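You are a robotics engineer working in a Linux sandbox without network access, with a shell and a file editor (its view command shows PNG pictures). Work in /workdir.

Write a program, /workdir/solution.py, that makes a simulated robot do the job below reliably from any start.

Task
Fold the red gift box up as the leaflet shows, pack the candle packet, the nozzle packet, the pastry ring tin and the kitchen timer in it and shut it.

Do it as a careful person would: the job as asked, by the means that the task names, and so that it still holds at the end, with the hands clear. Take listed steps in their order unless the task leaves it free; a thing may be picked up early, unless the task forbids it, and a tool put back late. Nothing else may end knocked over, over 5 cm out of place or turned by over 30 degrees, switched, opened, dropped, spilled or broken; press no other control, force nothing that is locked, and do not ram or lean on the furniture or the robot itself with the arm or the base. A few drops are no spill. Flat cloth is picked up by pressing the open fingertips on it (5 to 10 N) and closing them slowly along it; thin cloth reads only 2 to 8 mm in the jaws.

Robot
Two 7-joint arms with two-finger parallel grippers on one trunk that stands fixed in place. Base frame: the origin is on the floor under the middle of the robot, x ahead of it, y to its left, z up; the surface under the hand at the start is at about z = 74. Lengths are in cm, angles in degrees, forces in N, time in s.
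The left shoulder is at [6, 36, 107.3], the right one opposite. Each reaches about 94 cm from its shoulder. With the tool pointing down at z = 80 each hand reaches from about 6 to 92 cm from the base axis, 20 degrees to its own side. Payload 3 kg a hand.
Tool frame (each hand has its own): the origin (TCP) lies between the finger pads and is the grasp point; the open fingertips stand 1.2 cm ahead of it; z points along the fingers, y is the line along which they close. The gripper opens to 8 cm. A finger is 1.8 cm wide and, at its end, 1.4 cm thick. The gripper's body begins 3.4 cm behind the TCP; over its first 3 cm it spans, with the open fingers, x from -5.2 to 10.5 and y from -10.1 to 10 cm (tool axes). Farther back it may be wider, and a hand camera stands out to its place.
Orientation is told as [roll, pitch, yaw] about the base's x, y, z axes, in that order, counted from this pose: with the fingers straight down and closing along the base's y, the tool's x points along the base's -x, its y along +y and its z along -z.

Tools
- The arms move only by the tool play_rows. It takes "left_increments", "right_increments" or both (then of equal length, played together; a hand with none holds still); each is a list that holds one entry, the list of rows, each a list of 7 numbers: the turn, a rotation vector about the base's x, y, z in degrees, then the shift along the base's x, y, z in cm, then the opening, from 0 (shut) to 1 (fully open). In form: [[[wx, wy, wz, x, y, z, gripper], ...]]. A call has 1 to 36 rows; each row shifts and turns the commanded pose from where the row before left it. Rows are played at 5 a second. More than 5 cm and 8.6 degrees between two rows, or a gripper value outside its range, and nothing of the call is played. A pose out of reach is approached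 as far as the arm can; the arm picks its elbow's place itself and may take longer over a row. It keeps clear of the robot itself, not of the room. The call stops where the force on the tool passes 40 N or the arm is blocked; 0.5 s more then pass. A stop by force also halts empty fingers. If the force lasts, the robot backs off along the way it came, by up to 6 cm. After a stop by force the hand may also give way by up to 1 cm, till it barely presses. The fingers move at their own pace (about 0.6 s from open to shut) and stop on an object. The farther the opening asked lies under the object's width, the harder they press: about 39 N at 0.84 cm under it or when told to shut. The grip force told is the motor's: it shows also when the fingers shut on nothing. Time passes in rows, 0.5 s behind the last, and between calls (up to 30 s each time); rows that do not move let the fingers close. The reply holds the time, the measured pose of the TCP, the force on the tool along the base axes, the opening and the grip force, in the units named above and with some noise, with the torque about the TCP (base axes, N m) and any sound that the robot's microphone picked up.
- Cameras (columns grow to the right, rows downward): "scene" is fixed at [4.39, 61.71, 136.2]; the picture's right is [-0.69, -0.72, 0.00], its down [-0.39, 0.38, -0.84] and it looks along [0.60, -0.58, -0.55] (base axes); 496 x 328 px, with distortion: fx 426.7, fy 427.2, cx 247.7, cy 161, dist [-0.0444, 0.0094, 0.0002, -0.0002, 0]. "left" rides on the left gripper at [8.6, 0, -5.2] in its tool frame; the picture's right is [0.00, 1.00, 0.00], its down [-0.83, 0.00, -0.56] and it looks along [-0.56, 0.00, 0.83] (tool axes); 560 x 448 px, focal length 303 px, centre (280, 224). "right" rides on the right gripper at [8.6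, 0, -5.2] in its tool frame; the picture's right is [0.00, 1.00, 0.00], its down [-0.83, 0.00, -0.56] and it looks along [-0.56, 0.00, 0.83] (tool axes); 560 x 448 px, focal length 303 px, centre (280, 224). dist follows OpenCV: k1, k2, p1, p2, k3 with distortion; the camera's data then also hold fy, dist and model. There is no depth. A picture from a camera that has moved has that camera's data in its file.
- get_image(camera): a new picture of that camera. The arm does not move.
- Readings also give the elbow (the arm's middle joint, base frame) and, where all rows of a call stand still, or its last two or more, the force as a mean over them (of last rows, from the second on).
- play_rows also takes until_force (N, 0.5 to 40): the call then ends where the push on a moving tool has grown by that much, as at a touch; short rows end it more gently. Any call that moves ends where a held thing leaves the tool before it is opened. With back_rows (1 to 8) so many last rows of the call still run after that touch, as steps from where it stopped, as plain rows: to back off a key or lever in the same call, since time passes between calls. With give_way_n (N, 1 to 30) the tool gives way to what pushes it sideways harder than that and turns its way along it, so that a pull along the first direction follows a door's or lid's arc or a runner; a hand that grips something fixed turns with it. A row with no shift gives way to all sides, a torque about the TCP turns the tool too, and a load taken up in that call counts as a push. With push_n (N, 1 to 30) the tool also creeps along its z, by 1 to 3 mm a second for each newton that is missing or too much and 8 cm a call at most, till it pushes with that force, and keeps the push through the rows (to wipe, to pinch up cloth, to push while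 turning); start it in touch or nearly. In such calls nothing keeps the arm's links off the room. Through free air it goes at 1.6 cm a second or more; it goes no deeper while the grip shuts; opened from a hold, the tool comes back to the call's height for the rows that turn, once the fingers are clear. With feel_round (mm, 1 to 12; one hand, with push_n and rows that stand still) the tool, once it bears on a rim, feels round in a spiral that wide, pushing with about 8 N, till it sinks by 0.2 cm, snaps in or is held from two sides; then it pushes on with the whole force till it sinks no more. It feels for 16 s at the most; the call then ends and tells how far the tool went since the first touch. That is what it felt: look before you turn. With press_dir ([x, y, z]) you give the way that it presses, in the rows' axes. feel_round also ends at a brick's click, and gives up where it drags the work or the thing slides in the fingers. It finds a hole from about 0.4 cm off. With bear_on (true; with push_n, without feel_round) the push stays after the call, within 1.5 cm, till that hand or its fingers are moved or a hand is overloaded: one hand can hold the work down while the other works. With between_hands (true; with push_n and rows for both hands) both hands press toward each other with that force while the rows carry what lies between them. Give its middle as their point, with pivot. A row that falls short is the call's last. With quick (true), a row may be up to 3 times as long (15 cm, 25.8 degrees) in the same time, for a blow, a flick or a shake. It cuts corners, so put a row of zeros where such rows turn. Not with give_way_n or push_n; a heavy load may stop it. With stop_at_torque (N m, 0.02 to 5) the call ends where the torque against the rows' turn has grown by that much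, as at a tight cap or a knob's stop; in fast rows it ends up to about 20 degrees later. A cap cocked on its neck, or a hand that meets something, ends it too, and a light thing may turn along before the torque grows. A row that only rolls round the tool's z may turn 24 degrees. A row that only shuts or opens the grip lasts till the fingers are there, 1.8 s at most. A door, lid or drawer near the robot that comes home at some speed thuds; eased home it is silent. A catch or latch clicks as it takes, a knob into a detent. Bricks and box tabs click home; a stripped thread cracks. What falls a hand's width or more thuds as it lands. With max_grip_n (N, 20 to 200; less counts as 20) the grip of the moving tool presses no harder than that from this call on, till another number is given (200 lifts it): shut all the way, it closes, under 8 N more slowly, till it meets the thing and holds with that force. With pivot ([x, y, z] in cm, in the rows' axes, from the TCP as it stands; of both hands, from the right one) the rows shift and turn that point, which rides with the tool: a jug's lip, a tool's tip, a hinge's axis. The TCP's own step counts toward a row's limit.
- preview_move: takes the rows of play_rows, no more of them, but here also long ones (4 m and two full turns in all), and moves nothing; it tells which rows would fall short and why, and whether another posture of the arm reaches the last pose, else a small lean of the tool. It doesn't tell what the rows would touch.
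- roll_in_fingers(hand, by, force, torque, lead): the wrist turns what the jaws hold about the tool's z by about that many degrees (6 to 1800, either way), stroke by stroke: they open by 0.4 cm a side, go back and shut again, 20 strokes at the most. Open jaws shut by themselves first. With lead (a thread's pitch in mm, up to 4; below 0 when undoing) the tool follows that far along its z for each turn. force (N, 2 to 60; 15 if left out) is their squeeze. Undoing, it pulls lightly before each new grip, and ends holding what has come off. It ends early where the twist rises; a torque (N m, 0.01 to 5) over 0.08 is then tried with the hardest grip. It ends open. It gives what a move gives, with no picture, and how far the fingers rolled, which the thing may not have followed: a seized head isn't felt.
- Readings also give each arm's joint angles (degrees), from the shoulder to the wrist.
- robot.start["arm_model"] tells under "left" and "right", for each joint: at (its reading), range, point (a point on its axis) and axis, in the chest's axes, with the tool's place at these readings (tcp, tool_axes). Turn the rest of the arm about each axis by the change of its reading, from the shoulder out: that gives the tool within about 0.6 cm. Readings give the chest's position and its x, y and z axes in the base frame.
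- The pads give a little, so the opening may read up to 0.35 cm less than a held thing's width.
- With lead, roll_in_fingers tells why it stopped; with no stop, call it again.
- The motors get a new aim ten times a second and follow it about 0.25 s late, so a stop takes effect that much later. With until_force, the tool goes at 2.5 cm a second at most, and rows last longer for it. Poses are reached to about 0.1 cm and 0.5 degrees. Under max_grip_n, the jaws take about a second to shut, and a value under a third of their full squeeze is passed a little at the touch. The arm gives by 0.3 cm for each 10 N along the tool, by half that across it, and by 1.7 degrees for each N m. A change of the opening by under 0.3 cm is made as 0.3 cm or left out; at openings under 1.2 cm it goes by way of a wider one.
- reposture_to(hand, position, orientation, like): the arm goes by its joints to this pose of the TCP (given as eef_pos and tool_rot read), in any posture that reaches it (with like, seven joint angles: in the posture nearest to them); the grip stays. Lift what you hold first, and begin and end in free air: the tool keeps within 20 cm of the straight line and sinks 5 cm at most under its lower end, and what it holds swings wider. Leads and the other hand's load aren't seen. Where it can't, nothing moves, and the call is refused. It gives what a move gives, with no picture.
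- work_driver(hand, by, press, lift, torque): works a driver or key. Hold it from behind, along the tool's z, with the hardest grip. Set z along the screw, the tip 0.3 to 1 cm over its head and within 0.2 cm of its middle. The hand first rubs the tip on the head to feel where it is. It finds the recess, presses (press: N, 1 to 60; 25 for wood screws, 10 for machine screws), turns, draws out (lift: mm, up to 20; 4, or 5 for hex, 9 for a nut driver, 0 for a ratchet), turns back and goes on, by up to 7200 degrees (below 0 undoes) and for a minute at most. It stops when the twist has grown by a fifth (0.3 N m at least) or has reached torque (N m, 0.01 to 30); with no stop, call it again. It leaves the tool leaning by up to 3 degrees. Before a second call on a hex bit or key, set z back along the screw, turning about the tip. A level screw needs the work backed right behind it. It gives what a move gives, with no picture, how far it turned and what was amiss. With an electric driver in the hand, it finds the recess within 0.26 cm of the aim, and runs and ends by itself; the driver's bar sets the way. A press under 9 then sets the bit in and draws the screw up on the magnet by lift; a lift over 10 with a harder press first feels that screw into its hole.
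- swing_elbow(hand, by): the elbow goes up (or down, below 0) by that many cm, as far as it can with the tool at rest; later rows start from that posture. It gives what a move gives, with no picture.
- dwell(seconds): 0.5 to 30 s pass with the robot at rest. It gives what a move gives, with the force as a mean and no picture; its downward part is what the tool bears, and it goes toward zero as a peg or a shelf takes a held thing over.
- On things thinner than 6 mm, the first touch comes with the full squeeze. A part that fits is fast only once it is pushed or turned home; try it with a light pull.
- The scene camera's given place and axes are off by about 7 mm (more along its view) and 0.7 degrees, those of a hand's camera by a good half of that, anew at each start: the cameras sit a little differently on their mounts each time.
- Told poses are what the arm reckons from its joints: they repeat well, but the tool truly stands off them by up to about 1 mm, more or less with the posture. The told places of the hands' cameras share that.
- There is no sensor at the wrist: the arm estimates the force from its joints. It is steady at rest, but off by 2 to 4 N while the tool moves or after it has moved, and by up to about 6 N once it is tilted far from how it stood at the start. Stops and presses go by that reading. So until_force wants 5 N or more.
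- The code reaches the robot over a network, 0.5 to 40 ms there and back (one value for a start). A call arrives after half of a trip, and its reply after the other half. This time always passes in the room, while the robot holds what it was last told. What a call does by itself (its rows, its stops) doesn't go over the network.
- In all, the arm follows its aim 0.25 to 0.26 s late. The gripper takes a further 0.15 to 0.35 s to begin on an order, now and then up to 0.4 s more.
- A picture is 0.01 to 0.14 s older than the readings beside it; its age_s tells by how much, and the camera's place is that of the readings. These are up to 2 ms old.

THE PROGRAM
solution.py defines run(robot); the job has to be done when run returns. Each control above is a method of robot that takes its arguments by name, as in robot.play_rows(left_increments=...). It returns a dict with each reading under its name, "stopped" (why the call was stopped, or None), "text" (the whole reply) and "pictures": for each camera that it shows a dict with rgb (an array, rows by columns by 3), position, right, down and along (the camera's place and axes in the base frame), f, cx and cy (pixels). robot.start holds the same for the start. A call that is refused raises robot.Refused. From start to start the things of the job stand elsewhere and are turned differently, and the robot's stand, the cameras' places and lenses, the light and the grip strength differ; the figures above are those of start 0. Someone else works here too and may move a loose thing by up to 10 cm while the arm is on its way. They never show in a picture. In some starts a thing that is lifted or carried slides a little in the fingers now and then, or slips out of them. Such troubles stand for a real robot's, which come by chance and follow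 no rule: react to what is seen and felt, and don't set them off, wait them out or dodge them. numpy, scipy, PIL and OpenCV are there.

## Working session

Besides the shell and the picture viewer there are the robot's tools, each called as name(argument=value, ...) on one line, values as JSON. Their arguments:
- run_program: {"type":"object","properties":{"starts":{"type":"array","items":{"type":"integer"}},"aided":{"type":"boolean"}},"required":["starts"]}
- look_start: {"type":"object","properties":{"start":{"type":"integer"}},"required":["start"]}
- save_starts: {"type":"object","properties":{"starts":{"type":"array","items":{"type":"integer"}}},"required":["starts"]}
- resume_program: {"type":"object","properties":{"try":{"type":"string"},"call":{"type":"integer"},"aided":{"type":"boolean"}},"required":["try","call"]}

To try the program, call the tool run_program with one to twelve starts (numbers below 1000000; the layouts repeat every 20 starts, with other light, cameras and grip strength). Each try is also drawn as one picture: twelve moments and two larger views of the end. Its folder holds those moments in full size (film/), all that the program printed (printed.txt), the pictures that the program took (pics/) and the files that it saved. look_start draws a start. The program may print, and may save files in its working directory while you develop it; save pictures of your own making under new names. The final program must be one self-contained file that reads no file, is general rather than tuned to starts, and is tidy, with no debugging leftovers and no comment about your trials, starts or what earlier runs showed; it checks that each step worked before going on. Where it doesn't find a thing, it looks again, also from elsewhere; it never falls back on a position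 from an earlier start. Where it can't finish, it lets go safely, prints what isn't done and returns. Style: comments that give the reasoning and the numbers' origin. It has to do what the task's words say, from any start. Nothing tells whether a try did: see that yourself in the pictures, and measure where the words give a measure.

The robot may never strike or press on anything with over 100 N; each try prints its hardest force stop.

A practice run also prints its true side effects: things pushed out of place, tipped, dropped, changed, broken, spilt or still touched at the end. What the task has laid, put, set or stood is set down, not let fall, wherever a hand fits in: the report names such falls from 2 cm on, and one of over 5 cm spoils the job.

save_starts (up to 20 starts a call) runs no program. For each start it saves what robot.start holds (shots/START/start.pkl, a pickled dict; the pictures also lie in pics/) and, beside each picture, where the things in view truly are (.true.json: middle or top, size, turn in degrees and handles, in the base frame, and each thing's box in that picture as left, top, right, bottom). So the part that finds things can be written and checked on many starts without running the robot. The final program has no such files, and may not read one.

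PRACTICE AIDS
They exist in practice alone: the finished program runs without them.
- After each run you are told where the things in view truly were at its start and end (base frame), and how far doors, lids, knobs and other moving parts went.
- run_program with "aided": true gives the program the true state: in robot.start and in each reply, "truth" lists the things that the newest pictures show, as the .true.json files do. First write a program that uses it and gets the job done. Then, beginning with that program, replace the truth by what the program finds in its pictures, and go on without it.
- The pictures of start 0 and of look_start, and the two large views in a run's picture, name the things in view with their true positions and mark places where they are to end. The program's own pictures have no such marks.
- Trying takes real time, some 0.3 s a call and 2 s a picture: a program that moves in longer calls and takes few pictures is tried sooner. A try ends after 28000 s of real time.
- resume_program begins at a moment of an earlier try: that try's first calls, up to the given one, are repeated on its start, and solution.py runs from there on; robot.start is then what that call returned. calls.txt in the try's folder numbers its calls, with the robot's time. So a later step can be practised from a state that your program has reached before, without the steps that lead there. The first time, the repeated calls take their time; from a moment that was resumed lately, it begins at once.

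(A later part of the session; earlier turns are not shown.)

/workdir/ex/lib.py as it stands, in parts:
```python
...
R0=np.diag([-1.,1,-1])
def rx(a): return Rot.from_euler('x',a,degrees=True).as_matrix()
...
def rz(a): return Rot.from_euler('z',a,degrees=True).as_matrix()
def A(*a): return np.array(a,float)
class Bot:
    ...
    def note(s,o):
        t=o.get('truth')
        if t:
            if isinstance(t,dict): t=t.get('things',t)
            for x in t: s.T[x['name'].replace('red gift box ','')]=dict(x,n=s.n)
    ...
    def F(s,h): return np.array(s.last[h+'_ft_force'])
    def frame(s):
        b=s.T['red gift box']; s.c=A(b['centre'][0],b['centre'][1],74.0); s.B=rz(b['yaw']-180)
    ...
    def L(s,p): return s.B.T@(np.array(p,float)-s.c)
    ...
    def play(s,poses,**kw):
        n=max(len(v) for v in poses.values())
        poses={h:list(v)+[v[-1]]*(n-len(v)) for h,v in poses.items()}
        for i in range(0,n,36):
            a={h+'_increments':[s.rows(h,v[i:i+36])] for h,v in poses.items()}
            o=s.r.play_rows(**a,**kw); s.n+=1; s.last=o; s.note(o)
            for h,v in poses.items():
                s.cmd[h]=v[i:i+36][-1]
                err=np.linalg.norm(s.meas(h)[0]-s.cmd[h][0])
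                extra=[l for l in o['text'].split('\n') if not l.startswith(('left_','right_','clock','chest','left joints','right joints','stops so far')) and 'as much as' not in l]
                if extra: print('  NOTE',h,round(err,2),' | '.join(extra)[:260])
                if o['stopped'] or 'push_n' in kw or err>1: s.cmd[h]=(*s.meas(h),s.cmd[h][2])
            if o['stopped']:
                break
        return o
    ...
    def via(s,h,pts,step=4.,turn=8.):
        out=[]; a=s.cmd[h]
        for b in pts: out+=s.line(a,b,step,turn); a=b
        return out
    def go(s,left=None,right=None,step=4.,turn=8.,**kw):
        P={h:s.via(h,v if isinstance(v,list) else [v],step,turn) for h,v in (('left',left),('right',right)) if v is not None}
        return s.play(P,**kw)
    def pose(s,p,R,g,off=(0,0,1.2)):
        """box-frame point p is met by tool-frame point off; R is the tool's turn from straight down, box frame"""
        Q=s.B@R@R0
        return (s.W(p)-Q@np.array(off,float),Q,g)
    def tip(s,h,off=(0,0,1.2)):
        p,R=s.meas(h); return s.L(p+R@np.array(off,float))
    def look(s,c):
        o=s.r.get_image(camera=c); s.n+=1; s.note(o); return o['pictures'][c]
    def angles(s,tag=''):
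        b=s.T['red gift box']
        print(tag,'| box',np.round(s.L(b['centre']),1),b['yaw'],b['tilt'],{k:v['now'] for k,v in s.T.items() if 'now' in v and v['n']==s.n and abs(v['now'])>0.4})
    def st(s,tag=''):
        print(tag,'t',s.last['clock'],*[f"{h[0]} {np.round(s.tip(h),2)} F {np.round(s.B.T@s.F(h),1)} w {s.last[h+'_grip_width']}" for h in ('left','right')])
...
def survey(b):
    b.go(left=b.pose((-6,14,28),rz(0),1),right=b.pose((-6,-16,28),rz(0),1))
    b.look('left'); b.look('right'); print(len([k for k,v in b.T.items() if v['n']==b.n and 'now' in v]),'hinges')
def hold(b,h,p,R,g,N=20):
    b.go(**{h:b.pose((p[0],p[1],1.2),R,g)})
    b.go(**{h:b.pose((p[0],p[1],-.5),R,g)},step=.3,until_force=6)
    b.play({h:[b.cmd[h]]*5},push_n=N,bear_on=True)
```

View /workdir/v/a.png

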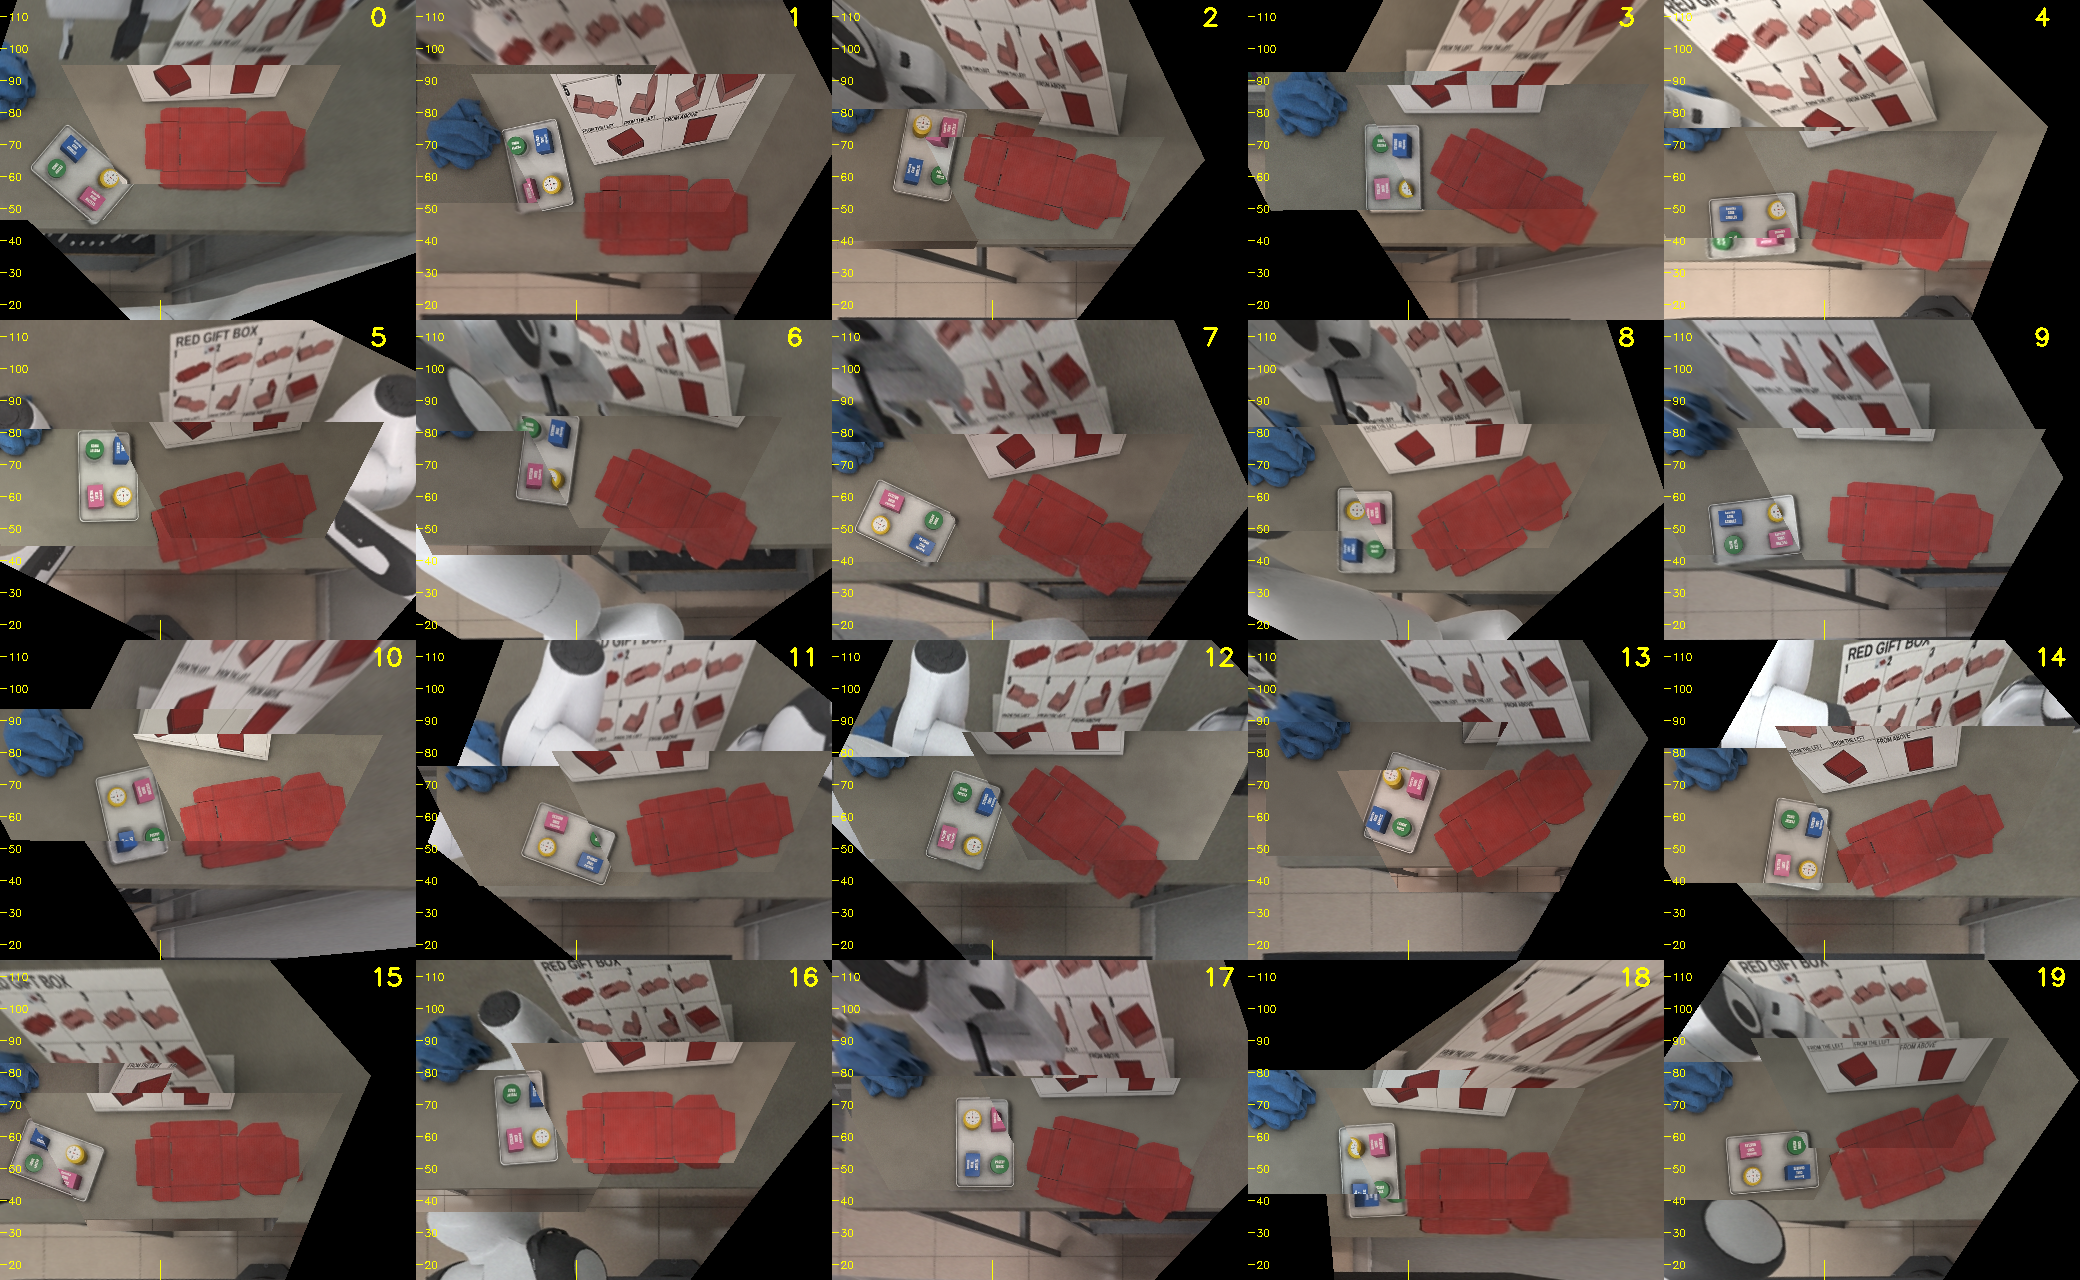

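```bash
cd /workdir && python3 - <<'E'
s=open('ex/lib.py').read()
s=s.replace("""extra=[l for l in o['text'].split('\\n') if not l.startswith(('left_','right_','clock','chest','left joints','right joints','stops so far')) and 'as much as' not in l]
                if extra: print('  NOTE',h,round(err,2),' | '.join(extra)[:260])""","""extra=[l for l in o['text'].split('\\n') if not l.startswith(('left_','right_','clock','chest','left joints','right joints')) and 'as much as' not in l and 'stops so far' not in l]
                if extra and h==list(poses)[0]: print('  NOTE',s.n,h,round(err,2),' | '.join(extra)[:200])""")
s=s.replace("""print(tag,'| box',np.round(s.L(b['centre']),1),b['yaw'],b['tilt'],{k:v['now'] for k,v in s.T.items() if 'now' in v and v['n']==s.n and abs(v['now'])>0.4})""",
"""print(tag,'#%d'%s.n,'| box',np.round(s.L(b['centre']),1),b['yaw'],b['tilt'],' '.join(''.join(w[0] for w in k.split()).upper()+('w' if 'wing' in k else '')+'=%g'%v['now'] for k,v in s.T.items() if 'now' in v and v['n']==s.n and abs(v['now'])>0.4))""")
s+='''
def cs(a): return A(np.cos(np.radians(a)),np.sin(np.radians(a)))
RL,RR=rz(-90),rz(90)
def release(b,h,z=9):
    t=b.tip(h); p,R,g=b.cmd[h]
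    b.go(**{h:(p+A(0,0,z-t[2]),R,g)},step=2.5)
'''
open('ex/lib.py','w').write(s)
E
cat > ex/s1.py <<'E'
def lift_side(b,s,v=-6.7,top=60):
    off=(0,1.4*s,1.2)
    P=lambda r,z:b.pose((s*(7.65+r),v,z),RR,0,off)
    b.go(right=[P(5.7,7),P(5.6,.8)],step=3)
    b.go(right=P(5.6,-.5),step=.3,until_force=5)
    z=b.tip('right',off)[2]
    rows=b.via('right',[P(5.6,z),P(4.3,z)],step=.25)
    rows+=[P(4.3*cs(a)[0],z+4.3*cs(a)[1]) for a in list(range(2,20,2))+list(range(20,top+1,4))]
    b.play({'right':rows}); b.st('top z=%.2f'%z); b.angles('top')
    b.go(right=[P(3.6,3.2),P(5.2,3.2),P(5.2,7.5)],step=1); b.angles('rest')
def side2(b,s,over,v=-2):
    off=(0,1.4*s,1.2)
    P=lambda r,z:b.pose((s*(7.65+r),v,z),RR,0,off)
    b.go(right=[P(5.2,8),P(5.2,2.3)],step=3)
    rows=[]
    for a in np.arange(35,90,5):
        c,n=cs(a); rows.append(P(4.9*c+.15*n+.2,.15+4.9*n-.8))
    def face(a):
        c,n=cs(a); return P(4.1*c+.15*n,.15+4.1*n-.15*c)
    rows+=[face(a) for a in np.linspace(93,over,6)]
    b.play({'right':rows}); b.st('over'); b.angles('over %d'%over)
    b.play({'right':[face(a) for a in np.linspace(over,70,8)[1:]]+[P(2.5,6),P(2.5,8)]}); b.angles('rest')
def ear(b,h,s,f,over,R,z=2.5,r=4.3):
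    # closed fingers as a block 1.8 x 2.8; its nearest corner or face touches the ear
    Q=R@R0; ex,ey=Q[:2,0],Q[:2,1]
    def P(a,zz=z,gap=0):
        c,n=cs(a); d=A(-s*n,f*c); nrm=A(s*c,f*n)
        reach=.9*abs(nrm@ex)+1.5*abs(nrm@ey)
        p=A(s*7.65,f*7.82)+r*d+(.15+reach+gap)*nrm
        return b.pose((p[0],p[1],zz),R,0)
    b.go(**{h:[P(0,9,1.2),P(0,z,1.2)]},step=3)
    b.play({h:[P(a) for a in np.linspace(0,over,16)]}); b.st('ear'); b.angles('ear over %d'%over)
    b.play({h:[P(a) for a in np.linspace(over,72,6)[1:]]+[P(72,5.5),P(72,9)]}); b.angles('ear rest')
def part1(b):
    b.go(left=b.pose((0,4.3,10),RL,1),right=b.pose((14,-7,10),RR,0))
    hold(b,'left',(0,4.3),RL,1,20); b.st('held'); b.angles()
    lift_side(b,1); lift_side(b,-1)
    release(b,'left',7); b.go(left=b.pose((0,16.3,7),RL,1)); hold(b,'left',(0,16.3),RL,1,20); b.angles('held2')
    side2(b,-1,108); side2(b,1,112)
    ear(b,'right',1,-1,112,RR); ear(b,'right',-1,-1,116,RR)
    b.go(right=b.pose((0,-18,9),RR,1)); hold(b,'right',(0,-18),RR,1,20); release(b,'left',9)
    b.go(left=b.pose((0,16.3,9),RL,0))
    ear(b,'left',1,1,112,RL); ear(b,'left',-1,1,116,RL)
E
cat > ex/r1.py <<'E'
def run(robot):
    b=Bot(robot); b.frame(); survey(b); part1(b)
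    release(b,'right',12); b.look('scene')
E
cat ex/lib.py ex/s1.py ex/r1.py > solution.py
```

```text
(no output)
```

run_program(starts=[9], aided=true)

```text
start 9: the program crashed; ended at 14 s after 7 calls; force stops 0; side effects: none; picture: runs/010_start9/film.png
truly, at the start (base frame, cm): red gift box middle [51.3, -20.3, 74.1], turned 175.0 degrees; candle packet middle [52.9, 28.6, 75.4], turned -85.0 degrees; red gift box inside top [51.3, -20.5, 74.3], turned 175.0 degrees; nozzle packet middle [46.8, 14.3, 75.4], turned -80.0 degrees; pastry ring tin middle [45.2, 27.7, 75.4], turned -173.0 degrees; kitchen timer middle [54.5, 15.2, 75.4], turned -173.0 degrees; white goods tray middle [50.0, 21.2, 74.6], turned -173.0 degrees; red gift box right side middle [41.2, -19.4, 74.1], turned to -0.0 degrees (shut 90.0, open 0.0); red gift box back wall middle [50.4, -30.9, 74.1], turned to -0.0 degrees (shut 90.0, open 0.0); red gift box left side middle [61.4, -21.2, 74.1], turned to -0.0 degrees (shut 90.0, open 0.0); red gift box front wall middle [52.2, -9.7, 74.1], turned to -0.0 degrees (shut 90.0, open 0.0); red gift box right back ear middle [40.3, -30.0, 74.1], turned to 0.0 degrees (shut 90.0, open 0.0); red gift box wall top middle [52.5, -6.9, 74.1], turned to -0.0 degrees (shut 90.0, open 0.0); red gift box right front ear middle [42.2, -8.7, 74.1], turned to -0.0 degrees (shut 90.0, open 0.0); red gift box left back ear middle [60.5, -31.7, 74.1], turned to 0.0 degrees (shut 90.0, open 0.0); red gift box left front ear middle [62.3, -10.5, 74.1], turned to -0.0 degrees (shut 90.0, open 0.0)
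truly, at the end (base frame, cm): red gift box middle [51.3, -20.3, 74.1], turned 175.0 degrees; candle packet middle [52.9, 28.6, 75.4], turned -85.0 degrees; red gift box inside top [51.3, -20.5, 74.3], turned 175.0 degrees; nozzle packet middle [46.8, 14.3, 75.4], turned -80.0 degrees; pastry ring tin middle [45.2, 27.7, 75.4], turned -173.0 degrees; kitchen timer middle [54.5, 15.2, 75.4], turned -173.0 degrees; red gift box left back ear middle [60.5, -31.7, 74.1], turned to 0.0 degrees (shut 90.0, open 0.0); red gift box front wall middle [52.2, -9.7, 74.1], turned to -0.0 degrees (shut 90.0, open 0.0); red gift box left side middle [61.4, -21.2, 74.1], turned to -0.0 degrees (shut 90.0, open 0.0); red gift box wall top middle [52.5, -6.9, 74.1], turned to -0.0 degrees (shut 90.0, open 0.0); red gift box back wall middle [50.4, -30.9, 74.1], turned to -0.0 degrees (shut 90.0, open 0.0); red gift box right front ear middle [42.2, -8.7, 74.1], turned to -0.0 degrees (shut 90.0, open 0.0); red gift box inner wall middle [52.7, -4.2, 74.1], turned to 0.0 degrees (shut 90.0, open 0.0); red gift box right side middle [41.2, -19.4, 74.1], turned to -0.0 degrees (shut 90.0, open 0.0); red gift box left lid wing middle [58.6, -42.0, 74.1], turned to 0.0 degrees (shut 90.0, open 0.0); red gift box left front ear middle [62.3, -10.5, 74.1], turned to -0.0 degrees (shut 90.0, open 0.0)
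truly, parts that move: red gift box right side turns from 90 (shut) to 0 (open) degrees: -0 at the start, -0 to -0 on the way, -0 at the end; red gift box back wall turns from 90 (shut) to 0 (open) degrees: -0 at the start, -0 to -0 on the way, -0 at the end; red gift box left side turns from 90 (shut) to 0 (open) degrees: -0 at the start, -0 to -0 on the way, -0 at the end; red gift box front wall turns from 90 (shut) to 0 (open) degrees: -0 at the start, -0 to -0 on the way, -0 at the end; red gift box right back ear turns from 90 (shut) to 0 (open) degrees: 0 at the start, 0 to 0 on the way, 0 at the end; red gift box wall top turns from 90 (shut) to 0 (open) degrees: -0 at the start, -0 to -0 on the way, -0 at the end; red gift box right front ear turns from 90 (shut) to 0 (open) degrees: -0 at the start, -0 to -0 on the way, -0 at the end; red gift box left back ear turns from 90 (shut) to 0 (open) degrees: 0 at the start, 0 to 0 on the way, 0 at the end
10 hinges
  NOTE 4 left 4.52 left hand out of reach, approached as far as the arm can: row 10 (row 10: the arm would meet the other arm; short by 1.0 cm and 4.0 degrees)
  NOTE 5 left 12.87 left hand out of reach, approached as far as the arm can: row 1 (row 1: the arm would meet the other arm; short by 3.2 cm and 5.0 degrees)
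Traceback (most recent call last):
  File "solution.py", line 132, in run
    b=Bot(robot); b.frame(); survey(b); part1(b)
                                        ~~~~~^^^
  File "solution.py", line 123, in part1
    hold(b,'left',(0,4.3),RL,1,20); b.st('held'); b.angles()
    ~~~~^^^^^^^^^^^^^^^^^^^^^^^^^^
  File "solution.py", line 80, in hold
    b.go(**{h:b.pose((p[0],p[1],-.5),R,g)},step=.3,until_force=6)
    ~~~~^^^^^^^^^^^^^^^^^^^^^^^^^^^^^^^^^^^^^^^^^^^^^^^^^^^^^^^^^
  File "solution.py", line 59, in go
    return s.play(P,**kw)
           ~~~~~~^^^^^^^^
  File "solution.py", line 38, in play
    o=s.r.play_rows(**a,**kw); s.n+=1; s.last=o; s.note(o)
Refused: row 1 steps farther than a row can; nothing moved
```

```bash
cd /workdir && cat > ex/e7.py <<'E'
import re
def run(robot):
    b=Bot(robot); b.B=np.eye(3)
    for c in [(46,-12),(56,-12),(46,-38),(54,-36)]:
        b.c=A(*c,90)
        for ll in (0,12):
            b.go(right=b.pose((0,-30,3),RR,0)); b.go(left=b.pose((0,4.3,.3),rx(-ll)@RL,1))
            print(c,'left lean',ll,'err',np.round(np.linalg.norm(b.tip('left')-A(0,4.3,.3)),1),b.last['left_joint angles'])
            for lean in (0,12,24):
                out=[]
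                for u,z in [(14,0),(11,4),(-11,4),(-14,0)]:
                    P=[b.pose((u,-30,z),rx(lean)@RR,0)]+[b.pose((u,v,z),rx(lean)@RR,0) for v in np.arange(-16,2,1.)]
                    t=robot.preview_move(right_increments=[b.rows('right',P)])['text']
                    m=re.search(r'row (\d+)',t)
                    out.append(4.3-(-16+int(m.group(1))-3) if m else None)
                print('   lean',lean,'min sep',out)
    print(t[:400])
E
cat ex/lib.py ex/e7.py > solution.py
```

```text
(no output)
```

run_program(starts=[9])

```text
start 9: the program ran to its end; ended at 22 s after 112 calls; force stops 0; side effects: none; picture: runs/011_start9/film.png
truly, at the start (base frame, cm): red gift box middle [51.3, -20.3, 74.1], turned 175.0 degrees; candle packet middle [52.9, 28.6, 75.4], turned -85.0 degrees; red gift box inside top [51.3, -20.5, 74.3], turned 175.0 degrees; nozzle packet middle [46.8, 14.3, 75.4], turned -80.0 degrees; pastry ring tin middle [45.2, 27.7, 75.4], turned -173.0 degrees; kitchen timer middle [54.5, 15.2, 75.4], turned -173.0 degrees; white goods tray middle [50.0, 21.2, 74.6], turned -173.0 degrees; red gift box right side middle [41.2, -19.4, 74.1], turned to -0.0 degrees (shut 90.0, open 0.0); red gift box back wall middle [50.4, -30.9, 74.1], turned to -0.0 degrees (shut 90.0, open 0.0); red gift box left side middle [61.4, -21.2, 74.1], turned to -0.0 degrees (shut 90.0, open 0.0); red gift box front wall middle [52.2, -9.7, 74.1], turned to -0.0 degrees (shut 90.0, open 0.0); red gift box right back ear middle [40.3, -30.0, 74.1], turned to 0.0 degrees (shut 90.0, open 0.0); red gift box wall top middle [52.5, -6.9, 74.1], turned to -0.0 degrees (shut 90.0, open 0.0); red gift box right front ear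 middle [42.2, -8.7, 74.1], turned to -0.0 degrees (shut 90.0, open 0.0); red gift box left back ear middle [60.5, -31.7, 74.1], turned to 0.0 degrees (shut 90.0, open 0.0); red gift box left front ear middle [62.3, -10.5, 74.1], turned to -0.0 degrees (shut 90.0, open 0.0)
truly, at the end (base frame, cm): red gift box middle [51.3, -20.3, 74.1], turned 175.0 degrees; candle packet middle [52.9, 28.6, 75.4], turned -85.0 degrees; red gift box inside top [51.3, -20.5, 74.3], turned 175.0 degrees; nozzle packet middle [46.8, 14.3, 75.4], turned -80.0 degrees; pastry ring tin middle [45.2, 27.7, 75.4], turned -173.0 degrees; kitchen timer middle [54.5, 15.2, 75.4], turned -173.0 degrees; red gift box back wall middle [50.4, -30.9, 74.1], turned to -0.0 degrees (shut 90.0, open 0.0); red gift box left back ear middle [60.5, -31.7, 74.1], turned to 0.0 degrees (shut 90.0, open 0.0); red gift box lid middle [49.5, -40.9, 74.1], turned to 0.0 degrees (shut 90.0, open 0.0); red gift box left lid wing middle [58.6, -42.0, 74.1], turned to 0.0 degrees (shut 90.0, open 0.0); red gift box left side middle [61.4, -21.2, 74.1], turned to -0.0 degrees (shut 90.0, open 0.0); red gift box right back ear middle [40.3, -30.0, 74.1], turned to 0.0 degrees (shut 90.0, open 0.0); red gift box right lid wing middle [40.4, -40.5, 74.1], turned to 0.0 degrees (shut 90.0, open 0.0); red gift box right side middle [41.2, -19.4, 74.1], turned to -0.0 degrees (shut 90.0, open 0.0); red gift box lid flap middle [48.7, -50.5, 74.1], turned to 0.0 degrees (shut 90.0, open 0.0); red gift box front wall middle [52.2, -9.7, 74.1], turned to -0.0 degrees (shut 90.0, open 0.0)
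truly, parts that move: red gift box right side turns from 90 (shut) to 0 (open) degrees: -0 at the start, -0 to -0 on the way, -0 at the end; red gift box back wall turns from 90 (shut) to 0 (open) degrees: -0 at the start, -0 to -0 on the way, -0 at the end; red gift box left side turns from 90 (shut) to 0 (open) degrees: -0 at the start, -0 to -0 on the way, -0 at the end; red gift box front wall turns from 90 (shut) to 0 (open) degrees: -0 at the start, -0 to -0 on the way, -0 at the end; red gift box right back ear turns from 90 (shut) to 0 (open) degrees: 0 at the start, 0 to 0 on the way, 0 at the end; red gift box wall top turns from 90 (shut) to 0 (open) degrees: -0 at the start, -0 to -0 on the way, -0 at the end; red gift box right front ear turns from 90 (shut) to 0 (open) degrees: -0 at the start, -0 to -0 on the way, -0 at the end; red gift box left back ear turns from 90 (shut) to 0 (open) degrees: 0 at the start, 0 to 0 on the way, 0 at the end
(46, -12) left lean 0 err 0.1 [24.9, 20.7, 23.4, 117.3, -11.4, 44.3, -35.1]
   lean 0 min sep [5.3, 5.3, 7.3, 15.3]
   lean 12 min sep [None, None, 4.3, 11.3]
   lean 24 min sep [None, None, None, 4.3]
(46, -12) left lean 12 err 0.1 [17.8, 18.4, 28.5, 125.0, -0.4, 30.2, -45.6]
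   lean 0 min sep [None, None, 5.3, 12.3]
   lean 12 min sep [None, None, None, 8.3]
   lean 24 min sep [None, None, None, None]
(56, -12) left lean 0 err 0.1 [23.6, 31.7, 20.0, 99.5, -13.0, 51.3, -41.2]
   lean 0 min sep [10.3, 10.3, 8.3, 8.3]
   lean 12 min sep [6.3, 6.3, 5.3, 4.3]
   lean 24 min sep [None, None, None, None]
(56, -12) left lean 12 err 0.1 [16.2, 29.3, 25.2, 107.6, -4.5, 38.0, -49.2]
   lean 0 min sep [5.3, 4.3, 6.3, 5.3]
   lean 12 min sep [None, None, None, None]
   lean 24 min sep [None, None, None, None]
(46, -38) left lean 0 err 0.1 [53.9, 67.8, 17.6, 34.9, -16.5, 78.6, -25.9]
   lean 0 min sep [15.3, 16.3, 7.3, 9.3]
   lean 12 min sep [7.3, 10.3, 4.3, 6.3]
   lean 24 min sep [None, 6.3, None, None]
(46, -38) left lean 12 err 0.1 [45.1, 54.3, 22.1, 64.5, -13.9, 53.9, -25.8]
   lean 0 min sep [10.3, 11.3, None, 9.3]
   lean 12 min sep [6.3, 5.3, None, 6.3]
   lean 24 min sep [None, None, None, None]
  NOTE 14 left 2.98 left hand out of reach, approached as far as the arm can: row 2 (row 2: the arm is stretched; short by 0.3 cm and 0.0 degrees)
(54, -36) left lean 0 err 3.0 [51.8, 74.7, 18.4, 22.7, -15.5, 79.8, -31.8]
   lean 0 min sep [10.3, 12.3, 7.3, 6.3]
   lean 12 min sep [6.3, 6.3, 4.3, None]
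   lean 24 min sep [None, None, None, None]
(54, -36) left lean 12 err 0.1 [42.8, 63.7, 22.6, 46.8, -14.5, 62.5, -32.7]
   lean 0 min sep [8.3, 8.3, None, None]
   lean 12 min sep [4.3, None, None, None]
   lean 24 min sep [None, None, None, None]
every row is in reach
```

```bash
cd /workdir && python3 - <<'E'
s=open('ex/s1.py').read()
s=s.replace("""def lift_side(b,s,v=-6.7,top=60):
    off=(0,1.4*s,1.2)
    P=lambda r,z:b.pose((s*(7.65+r),v,z),RR,0,off)""","""HL=rx(-8)@RL; PR=rx(15)@RR
def lift_side(b,s,v=-7.0,top=56):
    off=(.9,1.4*s,1.2)
    P=lambda r,z:b.pose((s*(7.65+r),v,z),PR,0,off)""")
s=s.replace("""    b.go(left=b.pose((0,4.3,10),RL,1),right=b.pose((14,-7,10),RR,0))
    hold(b,'left',(0,4.3),RL,1,20)""","""    b.go(left=b.pose((0,12,12),HL,1),right=b.pose((14,-12,12),PR,0))
    hold(b,'left',(0,4.0),HL,1,20)""")
open('ex/s1.py','w').write(s)
E
cat ex/lib.py ex/s1.py ex/r1.py > solution.py
```

```text
(no output)
```

run_program(starts=[9], aided=true)

```text
start 9: the program ran to its end; ended at 100 s after 46 calls; force stops 0; side effects: none; picture: runs/012_start9/film.png
truly, at the start (base frame, cm): red gift box middle [51.3, -20.3, 74.1], turned 175.0 degrees; candle packet middle [52.9, 28.6, 75.4], turned -85.0 degrees; red gift box inside top [51.3, -20.5, 74.3], turned 175.0 degrees; nozzle packet middle [46.8, 14.3, 75.4], turned -80.0 degrees; pastry ring tin middle [45.2, 27.7, 75.4], turned -173.0 degrees; kitchen timer middle [54.5, 15.2, 75.4], turned -173.0 degrees; white goods tray middle [50.0, 21.2, 74.6], turned -173.0 degrees; red gift box right side middle [41.2, -19.4, 74.1], turned to -0.0 degrees (shut 90.0, open 0.0); red gift box back wall middle [50.4, -30.9, 74.1], turned to -0.0 degrees (shut 90.0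, open 0.0); red gift box left side middle [61.4, -21.2, 74.1], turned to -0.0 degrees (shut 90.0, open 0.0); red gift box front wall middle [52.2, -9.7, 74.1], turned to -0.0 degrees (shut 90.0, open 0.0); red gift box right back ear middle [40.3, -30.0, 74.1], turned to 0.0 degrees (shut 90.0, open 0.0); red gift box wall top middle [52.5, -6.9, 74.1], turned to -0.0 degrees (shut 90.0, open 0.0); red gift box right front ear middle [42.2, -8.7, 74.1], turned to -0.0 degrees (shut 90.0, open 0.0); red gift box left back ear middle [60.5, -31.7, 74.1], turned to 0.0 degrees (shut 90.0, open 0.0); red gift box left front ear middle [62.3, -10.5, 74.1], turned to -0.0 degrees (shut 90.0, open 0.0)
truly, at the end (base frame, cm): red gift box middle [51.9, -20.5, 74.2], turned 176.0 degrees; candle packet middle [52.9, 28.6, 75.4], turned -85.0 degrees; red gift box inside top [51.9, -20.7, 74.3], turned 176.0 degrees; nozzle packet middle [46.8, 14.3, 75.4], turned -80.0 degrees; pastry ring tin middle [45.2, 27.7, 75.4], turned -173.0 degrees; kitchen timer middle [54.5, 15.2, 75.4], turned -173.0 degrees; red gift box right front ear middle [42.7, -9.0, 74.8], turned to 0.0 degrees (shut 90.0, open 0.0); red gift box front wall middle [52.7, -9.9, 74.2], turned to -0.0 degrees (shut 90.0, open 0.0); red gift box wall top middle [52.9, -7.1, 74.2], turned to -0.1 degrees (shut 90.0, open 0.0); red gift box inner wall middle [53.1, -4.4, 74.2], turned to 0.1 degrees (shut 90.0, open 0.0); red gift box lid middle [50.3, -41.2, 74.1], turned to 0.0 degrees (shut 90.0, open 0.0); red gift box back wall middle [51.1, -31.1, 74.2], turned to -0.0 degrees (shut 90.0, open 0.0); red gift box right side middle [41.9, -19.7, 74.9], turned to 16.5 degrees (shut 90.0, open 0.0);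 red gift box right lid wing middle [41.3, -40.8, 74.2], turned to 0.1 degrees (shut 90.0, open 0.0); red gift box left lid wing middle [59.4, -42.2, 74.2], turned to 0.0 degrees (shut 90.0, open 0.0); red gift box right back ear middle [41.1, -30.3, 74.8], turned to 0.0 degrees (shut 90.0, open 0.0)
truly, parts that move: red gift box right side turns from 90 (shut) to 0 (open) degrees: -0 at the start, -0 to 41.9 on the way, 16.5 at the end; red gift box back wall turns from 90 (shut) to 0 (open) degrees: -0 at the start, -0 to -0 on the way, -0 at the end; red gift box left side turns from 90 (shut) to 0 (open) degrees: -0 at the start, -0 to 51.1 on the way, 21.8 at the end; red gift box front wall turns from 90 (shut) to 0 (open) degrees: -0 at the start, -0 to -0 on the way, -0 at the end; red gift box right back ear turns from 90 (shut) to 0 (open) degrees: 0 at the start, 0 to 0 on the way, 0 at the end; red gift box wall top turns from 90 (shut) to 0 (open) degrees: -0 at the start, -0.1 to -0 on the way, -0.1 at the end; red gift box right front ear turns from 90 (shut) to 0 (open) degrees: -0 at the start, -0 to -0 on the way, 0 at the end; red gift box left back ear turns from 90 (shut) to 0 (open) degrees: 0 at the start, 0 to 0 on the way, 0 at the end
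10 hinges
held t 9.7 l [0.07 3.79 0.39] F [-3.6  4.9 19.7] w 7.99 r [ 14.04 -12.02  11.99] F [0.7 0.1 1.7] w 0.0
 #7 | box [ 0.1 -0.1  0.1] 175.0 0 
top z=0.02 t 18.6 l [-0.03  3.67  0.39] F [-4.6  3.8 19.2] w 7.99 r [11.78 -6.44  4.06] F [ 9.2 -4.2  3.8] w 0.0
top #10 | box [-0.1 -0.2  0.1] 174.0 0 LS=51.1
rest #11 | box [-0.1 -0.2  0.1] 174.0 0 LS=21.8
  NOTE 14 right 0.42 the right forearm leant on something, up to 30 N
top z=-0.48 t 32.3 l [0.46 3.82 0.41] F [ 6.6  3.7 19.1] w 7.95 r [-11.84  -6.31   3.31] F [-11.7  -5.9   3.6] w 0.0
top #14 | box [ 0.5 -0.1  0.1] 176.0 0 RS=41.9 LS=21.8
rest #15 | box [ 0.5 -0.1  0.1] 176.0 0 RS=16.5 LS=21.8
held2 #20 | box [ 0.6 -0.   0.2] 176.0 0 RS=16.5 LS=21.8
over t 46.8 l [ 0.12 16.23  0.3 ] F [-3.3  1.4 19.1] w 7.99 r [-7.97 -2.11  4.08] F [-0.9  0.1  0.4] w 0.0
over 108 #22 | box [ 0.6 -0.1  0.2] 176.0 0 RS=16.5 LS=21.8
rest #23 | box [ 0.6 -0.1  0.2] 176.0 0 RS=16.5 LS=21.8
over t 56.0 l [ 0.13 16.21  0.3 ] F [-3.7  2.3 19.5] w 7.99 r [ 7.61 -2.16  4.04] F [-0.8 -0.1 -0.3] w 0.0
over 112 #25 | box [ 0.6 -0.1  0.2] 176.0 0 RS=16.5 LS=21.8
rest #26 | box [ 0.6 -0.1  0.2] 176.0 0 RS=16.5 LS=21.8
ear t 63.9 l [ 0.14 16.21  0.3 ] F [-3.4  1.8 18.8] w 7.99 r [ 3.05 -7.84  2.51] F [-0.7 -0.4 -0.1] w 0.0
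ear over 112 #28 | box [ 0.6 -0.1  0.2] 176.0 0 LS=21.8
ear rest #29 | box [ 0.6 -0.1  0.2] 176.0 0 LS=21.8
ear t 72.0 l [ 0.16 16.19  0.3 ] F [-4.8  3.4 21.1] w 7.99 r [-3.07 -7.54  2.55] F [-0.6 -0.3  0.5] w 0.0
ear over 116 #31 | box [ 0.6 -0.1  0.2] 176.0 0 RS=16.5
ear rest #32 | box [ 0.6 -0.1  0.2] 176.0 0 RS=16.5
ear t 87.4 l [3.01 7.63 2.49] F [ 0.6  0.8 -0.4] w 0.0 r [  0.02 -18.16   0.31] F [-5.1 -0.7 20.4] w 7.99
ear over 112 #40 | box [ 0.6 -0.1  0.2] 176.0 0 LS=21.8
ear rest #41 | box [ 0.6 -0.1  0.2] 176.0 0 
ear t 96.1 l [-3.07  7.36  2.45] F [-0.5 -2.  -1.9] w 0.0 r [  0.03 -18.16   0.31] F [-5.3 -0.7 21.1] w 7.99
ear over 116 #43 | box [ 0.6 -0.1  0.2] 176.0 0 RS=16.5
ear rest #44 | box [ 0.6 -0.1  0.2] 176.0 0
```

View /workdir/runs/012_start9/film.png

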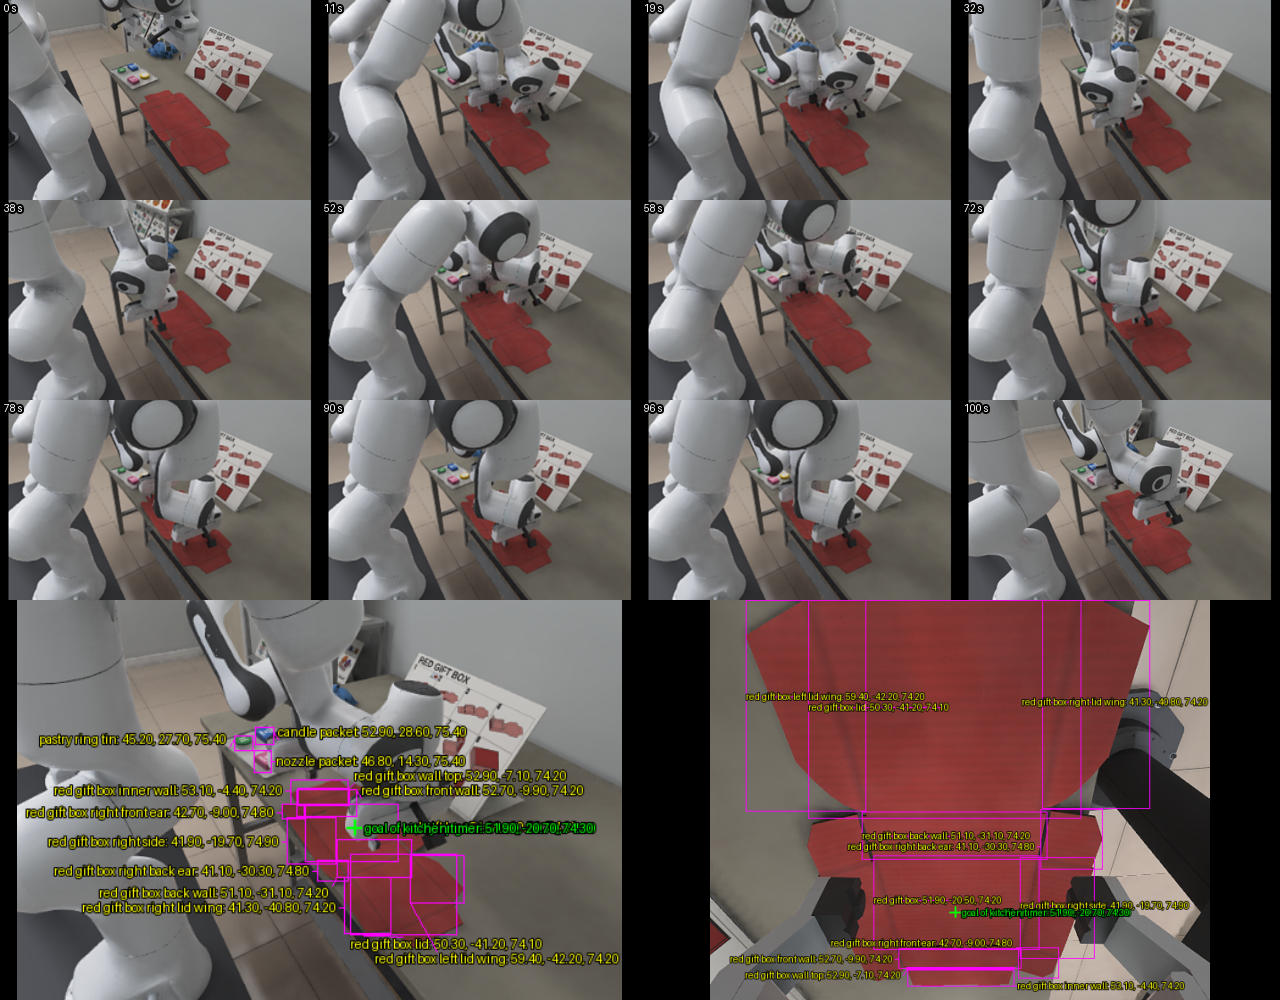

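```bash
cd /workdir && head -24 runs/012_start9/calls.txt | cut -c1-150
```

```text
1 2.1 s play_rows
2 2.1 s get_image
3 2.1 s get_image
4 5.2 s play_rows
5 6.5 s play_rows
6 8.2 s play_rows
7 9.7 s play_rows
8 11.4 s play_rows
9 12.9 s play_rows
10 18.6 s play_rows
11 20.9 s play_rows
12 24.7 s play_rows
13 26.6 s play_rows
14 32.3 s play_rows
15 34.6 s play_rows
16 35.7 s play_rows
17 37.0 s play_rows
18 37.9 s play_rows
19 39.6 s play_rows
20 41.1 s play_rows
21 42.9 s play_rows
22 46.8 s play_rows
23 49.4 s play_rows
24 52.1 s play_rows
```

```bash
cd /workdir && cat > ex/e8.py <<'E'
def push(b,s,a0,a1,dwell=0,v=-7,R=None,tag=''):
    off=(.9,1.4*s,1.2); R=PR
    P=lambda r,z:b.pose((s*(7.65+r),v,z),R,0,off)
    def at(a):
        c,n=cs(a)
        if a<=85: return P(4.9*c+.15*n+.1-.3*c,max(.15,.15+4.9*n-.9))
        return P(4.1*c+.15*n,.15+4.1*n-.15*c)
    z0=max(.15,.15+4.9*cs(a0)[1]-.9)
    b.go(right=[P(5.8,7),P(5.8,z0)],step=3)
    b.play({'right':b.via('right',[at(a0)],step=.4)+[at(a) for a in np.arange(a0,a1+.1,4)]})
    k='left side' if s>0 else 'right side'
    th=b.T[k]['now']; F=np.round(b.B.T@b.F('right'),1)
    if dwell: o=b.r.dwell(seconds=dwell); b.last=o; b.note(o)
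    F2=np.round(b.B.T@b.F('right'),1)
    b.play({'right':[at(a) for a in np.linspace(a1,min(a1*.4,70),8)[1:]]+[P(5.8,3)]})
    r=b.T[k]['now']; b.go(right=P(5.8,7)); print(tag,'cmd',a1,'dwell',dwell,'max',th,F,F2,'rest',r,b.T[k]['now'],'tilt',b.T['red gift box']['tilt'])
    return b.T[k]['now']
def run(robot):
    b=Bot(robot); b.frame()
    b.go(right=b.pose((-12,-8,9),PR,0)); b.go(right=b.pose((12,-8,9),PR,0))
    r=b.T['left side']['now']
    r=push(b,1,r,54); r=push(b,1,r,54,10); r=push(b,1,r,62)
    release(b,'left',7); b.go(left=b.pose((0,16.3,7),HL,1)); hold(b,'left',(0,16.3),HL,1,20)
    for a,d in ((76,0),(92,0),(92,15),(110,0),(130,0),(130,5)): r=push(b,1,r,a,d,v=-3)
    o=b.r.dwell(seconds=20); b.note(o); print(b.T['left side']['now'])
E
cat ex/lib.py ex/s1.py ex/e8.py > solution.py
```

```text
(no output)
```

resume_program(try="012_start9", call=15, aided=true)

```text
start 9: the program ran to its end; ended at 171 s after 47 calls; force stops 0; side effects: gift inner is still touched; picture: runs/013_start9/film.png
truly, at the start (base frame, cm): red gift box middle [51.3, -20.3, 74.1], turned 175.0 degrees; candle packet middle [52.9, 28.6, 75.4], turned -85.0 degrees; red gift box inside top [51.3, -20.5, 74.3], turned 175.0 degrees; nozzle packet middle [46.8, 14.3, 75.4], turned -80.0 degrees; pastry ring tin middle [45.2, 27.7, 75.4], turned -173.0 degrees; kitchen timer middle [54.5, 15.2, 75.4], turned -173.0 degrees; white goods tray middle [50.0, 21.2, 74.6], turned -173.0 degrees; red gift box right side middle [41.2, -19.4, 74.1], turned to -0.0 degrees (shut 90.0, open 0.0); red gift box back wall middle [50.4, -30.9, 74.1], turned to -0.0 degrees (shut 90.0, open 0.0); red gift box left side middle [61.4, -21.2, 74.1], turned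 to -0.0 degrees (shut 90.0, open 0.0); red gift box front wall middle [52.2, -9.7, 74.1], turned to -0.0 degrees (shut 90.0, open 0.0); red gift box right back ear middle [40.3, -30.0, 74.1], turned to 0.0 degrees (shut 90.0, open 0.0); red gift box wall top middle [52.5, -6.9, 74.1], turned to -0.0 degrees (shut 90.0, open 0.0); red gift box right front ear middle [42.2, -8.7, 74.1], turned to -0.0 degrees (shut 90.0, open 0.0); red gift box left back ear middle [60.5, -31.7, 74.1], turned to 0.0 degrees (shut 90.0, open 0.0); red gift box left front ear middle [62.3, -10.5, 74.1], turned to -0.0 degrees (shut 90.0, open 0.0)
truly, at the end (base frame, cm): red gift box middle [51.4, -20.6, 74.2], turned 174.0 degrees; candle packet middle [52.9, 28.6, 75.4], turned -85.0 degrees; red gift box inside top [51.4, -20.8, 74.3], turned 174.0 degrees; nozzle packet middle [46.8, 14.3, 75.4], turned -80.0 degrees; pastry ring tin middle [45.2, 27.7, 75.4], turned -173.0 degrees; kitchen timer middle [54.5, 15.2, 75.4], turned -173.0 degrees; red gift box inner wall middle [53.0, -4.5, 74.1], turned to 0.1 degrees (shut 90.0, open 0.0); red gift box wall top middle [52.8, -7.3, 74.1], turned to -0.1 degrees (shut 90.0, open 0.0); red gift box front wall middle [52.5, -10.1, 74.2], turned to 0.0 degrees (shut 90.0, open 0.0); red gift box left side middle [59.9, -21.5, 76.5], turned to 69.9 degrees (shut 90.0, open 0.0); red gift box left front ear middle [61.0, -10.8, 76.5], turned to 0.0 degrees (shut 90.0, open 0.0); red gift box right front ear middle [42.6, -8.9, 74.8], turned to 0.0 degrees (shut 90.0, open 0.0); red gift box left back ear middle [58.8, -32.0, 76.5], turned to 0.0 degrees (shut 90.0, open 0.0); red gift box right side middle [41.5, -19.6, 74.9], turned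 to 16.5 degrees (shut 90.0, open 0.0); red gift box back wall middle [50.4, -31.2, 74.2], turned to -0.1 degrees (shut 90.0, open 0.0); red gift box left lid wing middle [58.4, -42.5, 74.2], turned to 0.0 degrees (shut 90.0, open 0.0)
truly, parts that move: red gift box right side turns from 90 (shut) to 0 (open) degrees: -0 at the start, -0 to 41.9 on the way, 16.5 at the end; red gift box back wall turns from 90 (shut) to 0 (open) degrees: -0 at the start, -0.2 to -0 on the way, -0.1 at the end; red gift box left side turns from 90 (shut) to 0 (open) degrees: -0 at the start, -0 to 121 on the way, 69.9 at the end; red gift box front wall turns from 90 (shut) to 0 (open) degrees: -0 at the start, -0 to -0 on the way, 0 at the end; red gift box right back ear turns from 90 (shut) to 0 (open) degrees: 0 at the start, 0 to 0 on the way, 0 at the end; red gift box wall top turns from 90 (shut) to 0 (open) degrees: -0 at the start, -0.1 to -0 on the way, -0.1 at the end; red gift box right front ear turns from 90 (shut) to 0 (open) degrees: -0 at the start, -0 to -0 on the way, 0 at the end; red gift box left back ear turns from 90 (shut) to 0 (open) degrees: 0 at the start, 0 to 0 on the way, 0 at the end
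 cmd 54 dwell 0 max 48.3 [ 4.5 -2.8 -1.8] [ 4.5 -2.8 -1.8] rest 23.0 23.0 tilt 0
 cmd 54 dwell 10 max 42.8 [ 3.9 -0.5  0. ] [ 3.2 -0.9 -0.5] rest 22.9 22.9 tilt 0
 cmd 62 dwell 0 max 48.5 [ 4.6 -1.9 -0.5] [ 4.6 -1.9 -0.5] rest 21.6 21.6 tilt 0
 cmd 76 dwell 0 max 61.6 [ 5.3 -2.8 -0.1] [ 5.3 -2.8 -0.1] rest 28.2 28.2 tilt 0
 cmd 92 dwell 0 max 76.6 [5.  0.8 6.5] [5.  0.8 6.5] rest 35.9 35.8 tilt 0
 cmd 92 dwell 15 max 82.2 [4.7 0.4 3.3] [4.6 0.1 3. ] rest 47.2 47.2 tilt 0
 cmd 110 dwell 0 max 97.2 [ 4.3 -0.8  3.1] [ 4.3 -0.8  3.1] rest 50.5 50.5 tilt 0
 cmd 130 dwell 0 max 117.1 [ 2.8 -1.   4.6] [ 2.8 -1.   4.6] rest 57.8 57.8 tilt 0
 cmd 130 dwell 5 max 120.2 [1.6 0.1 4.2] [ 0.8 -0.2  4.6] rest 69.9 69.9 tilt 0
69.9
```

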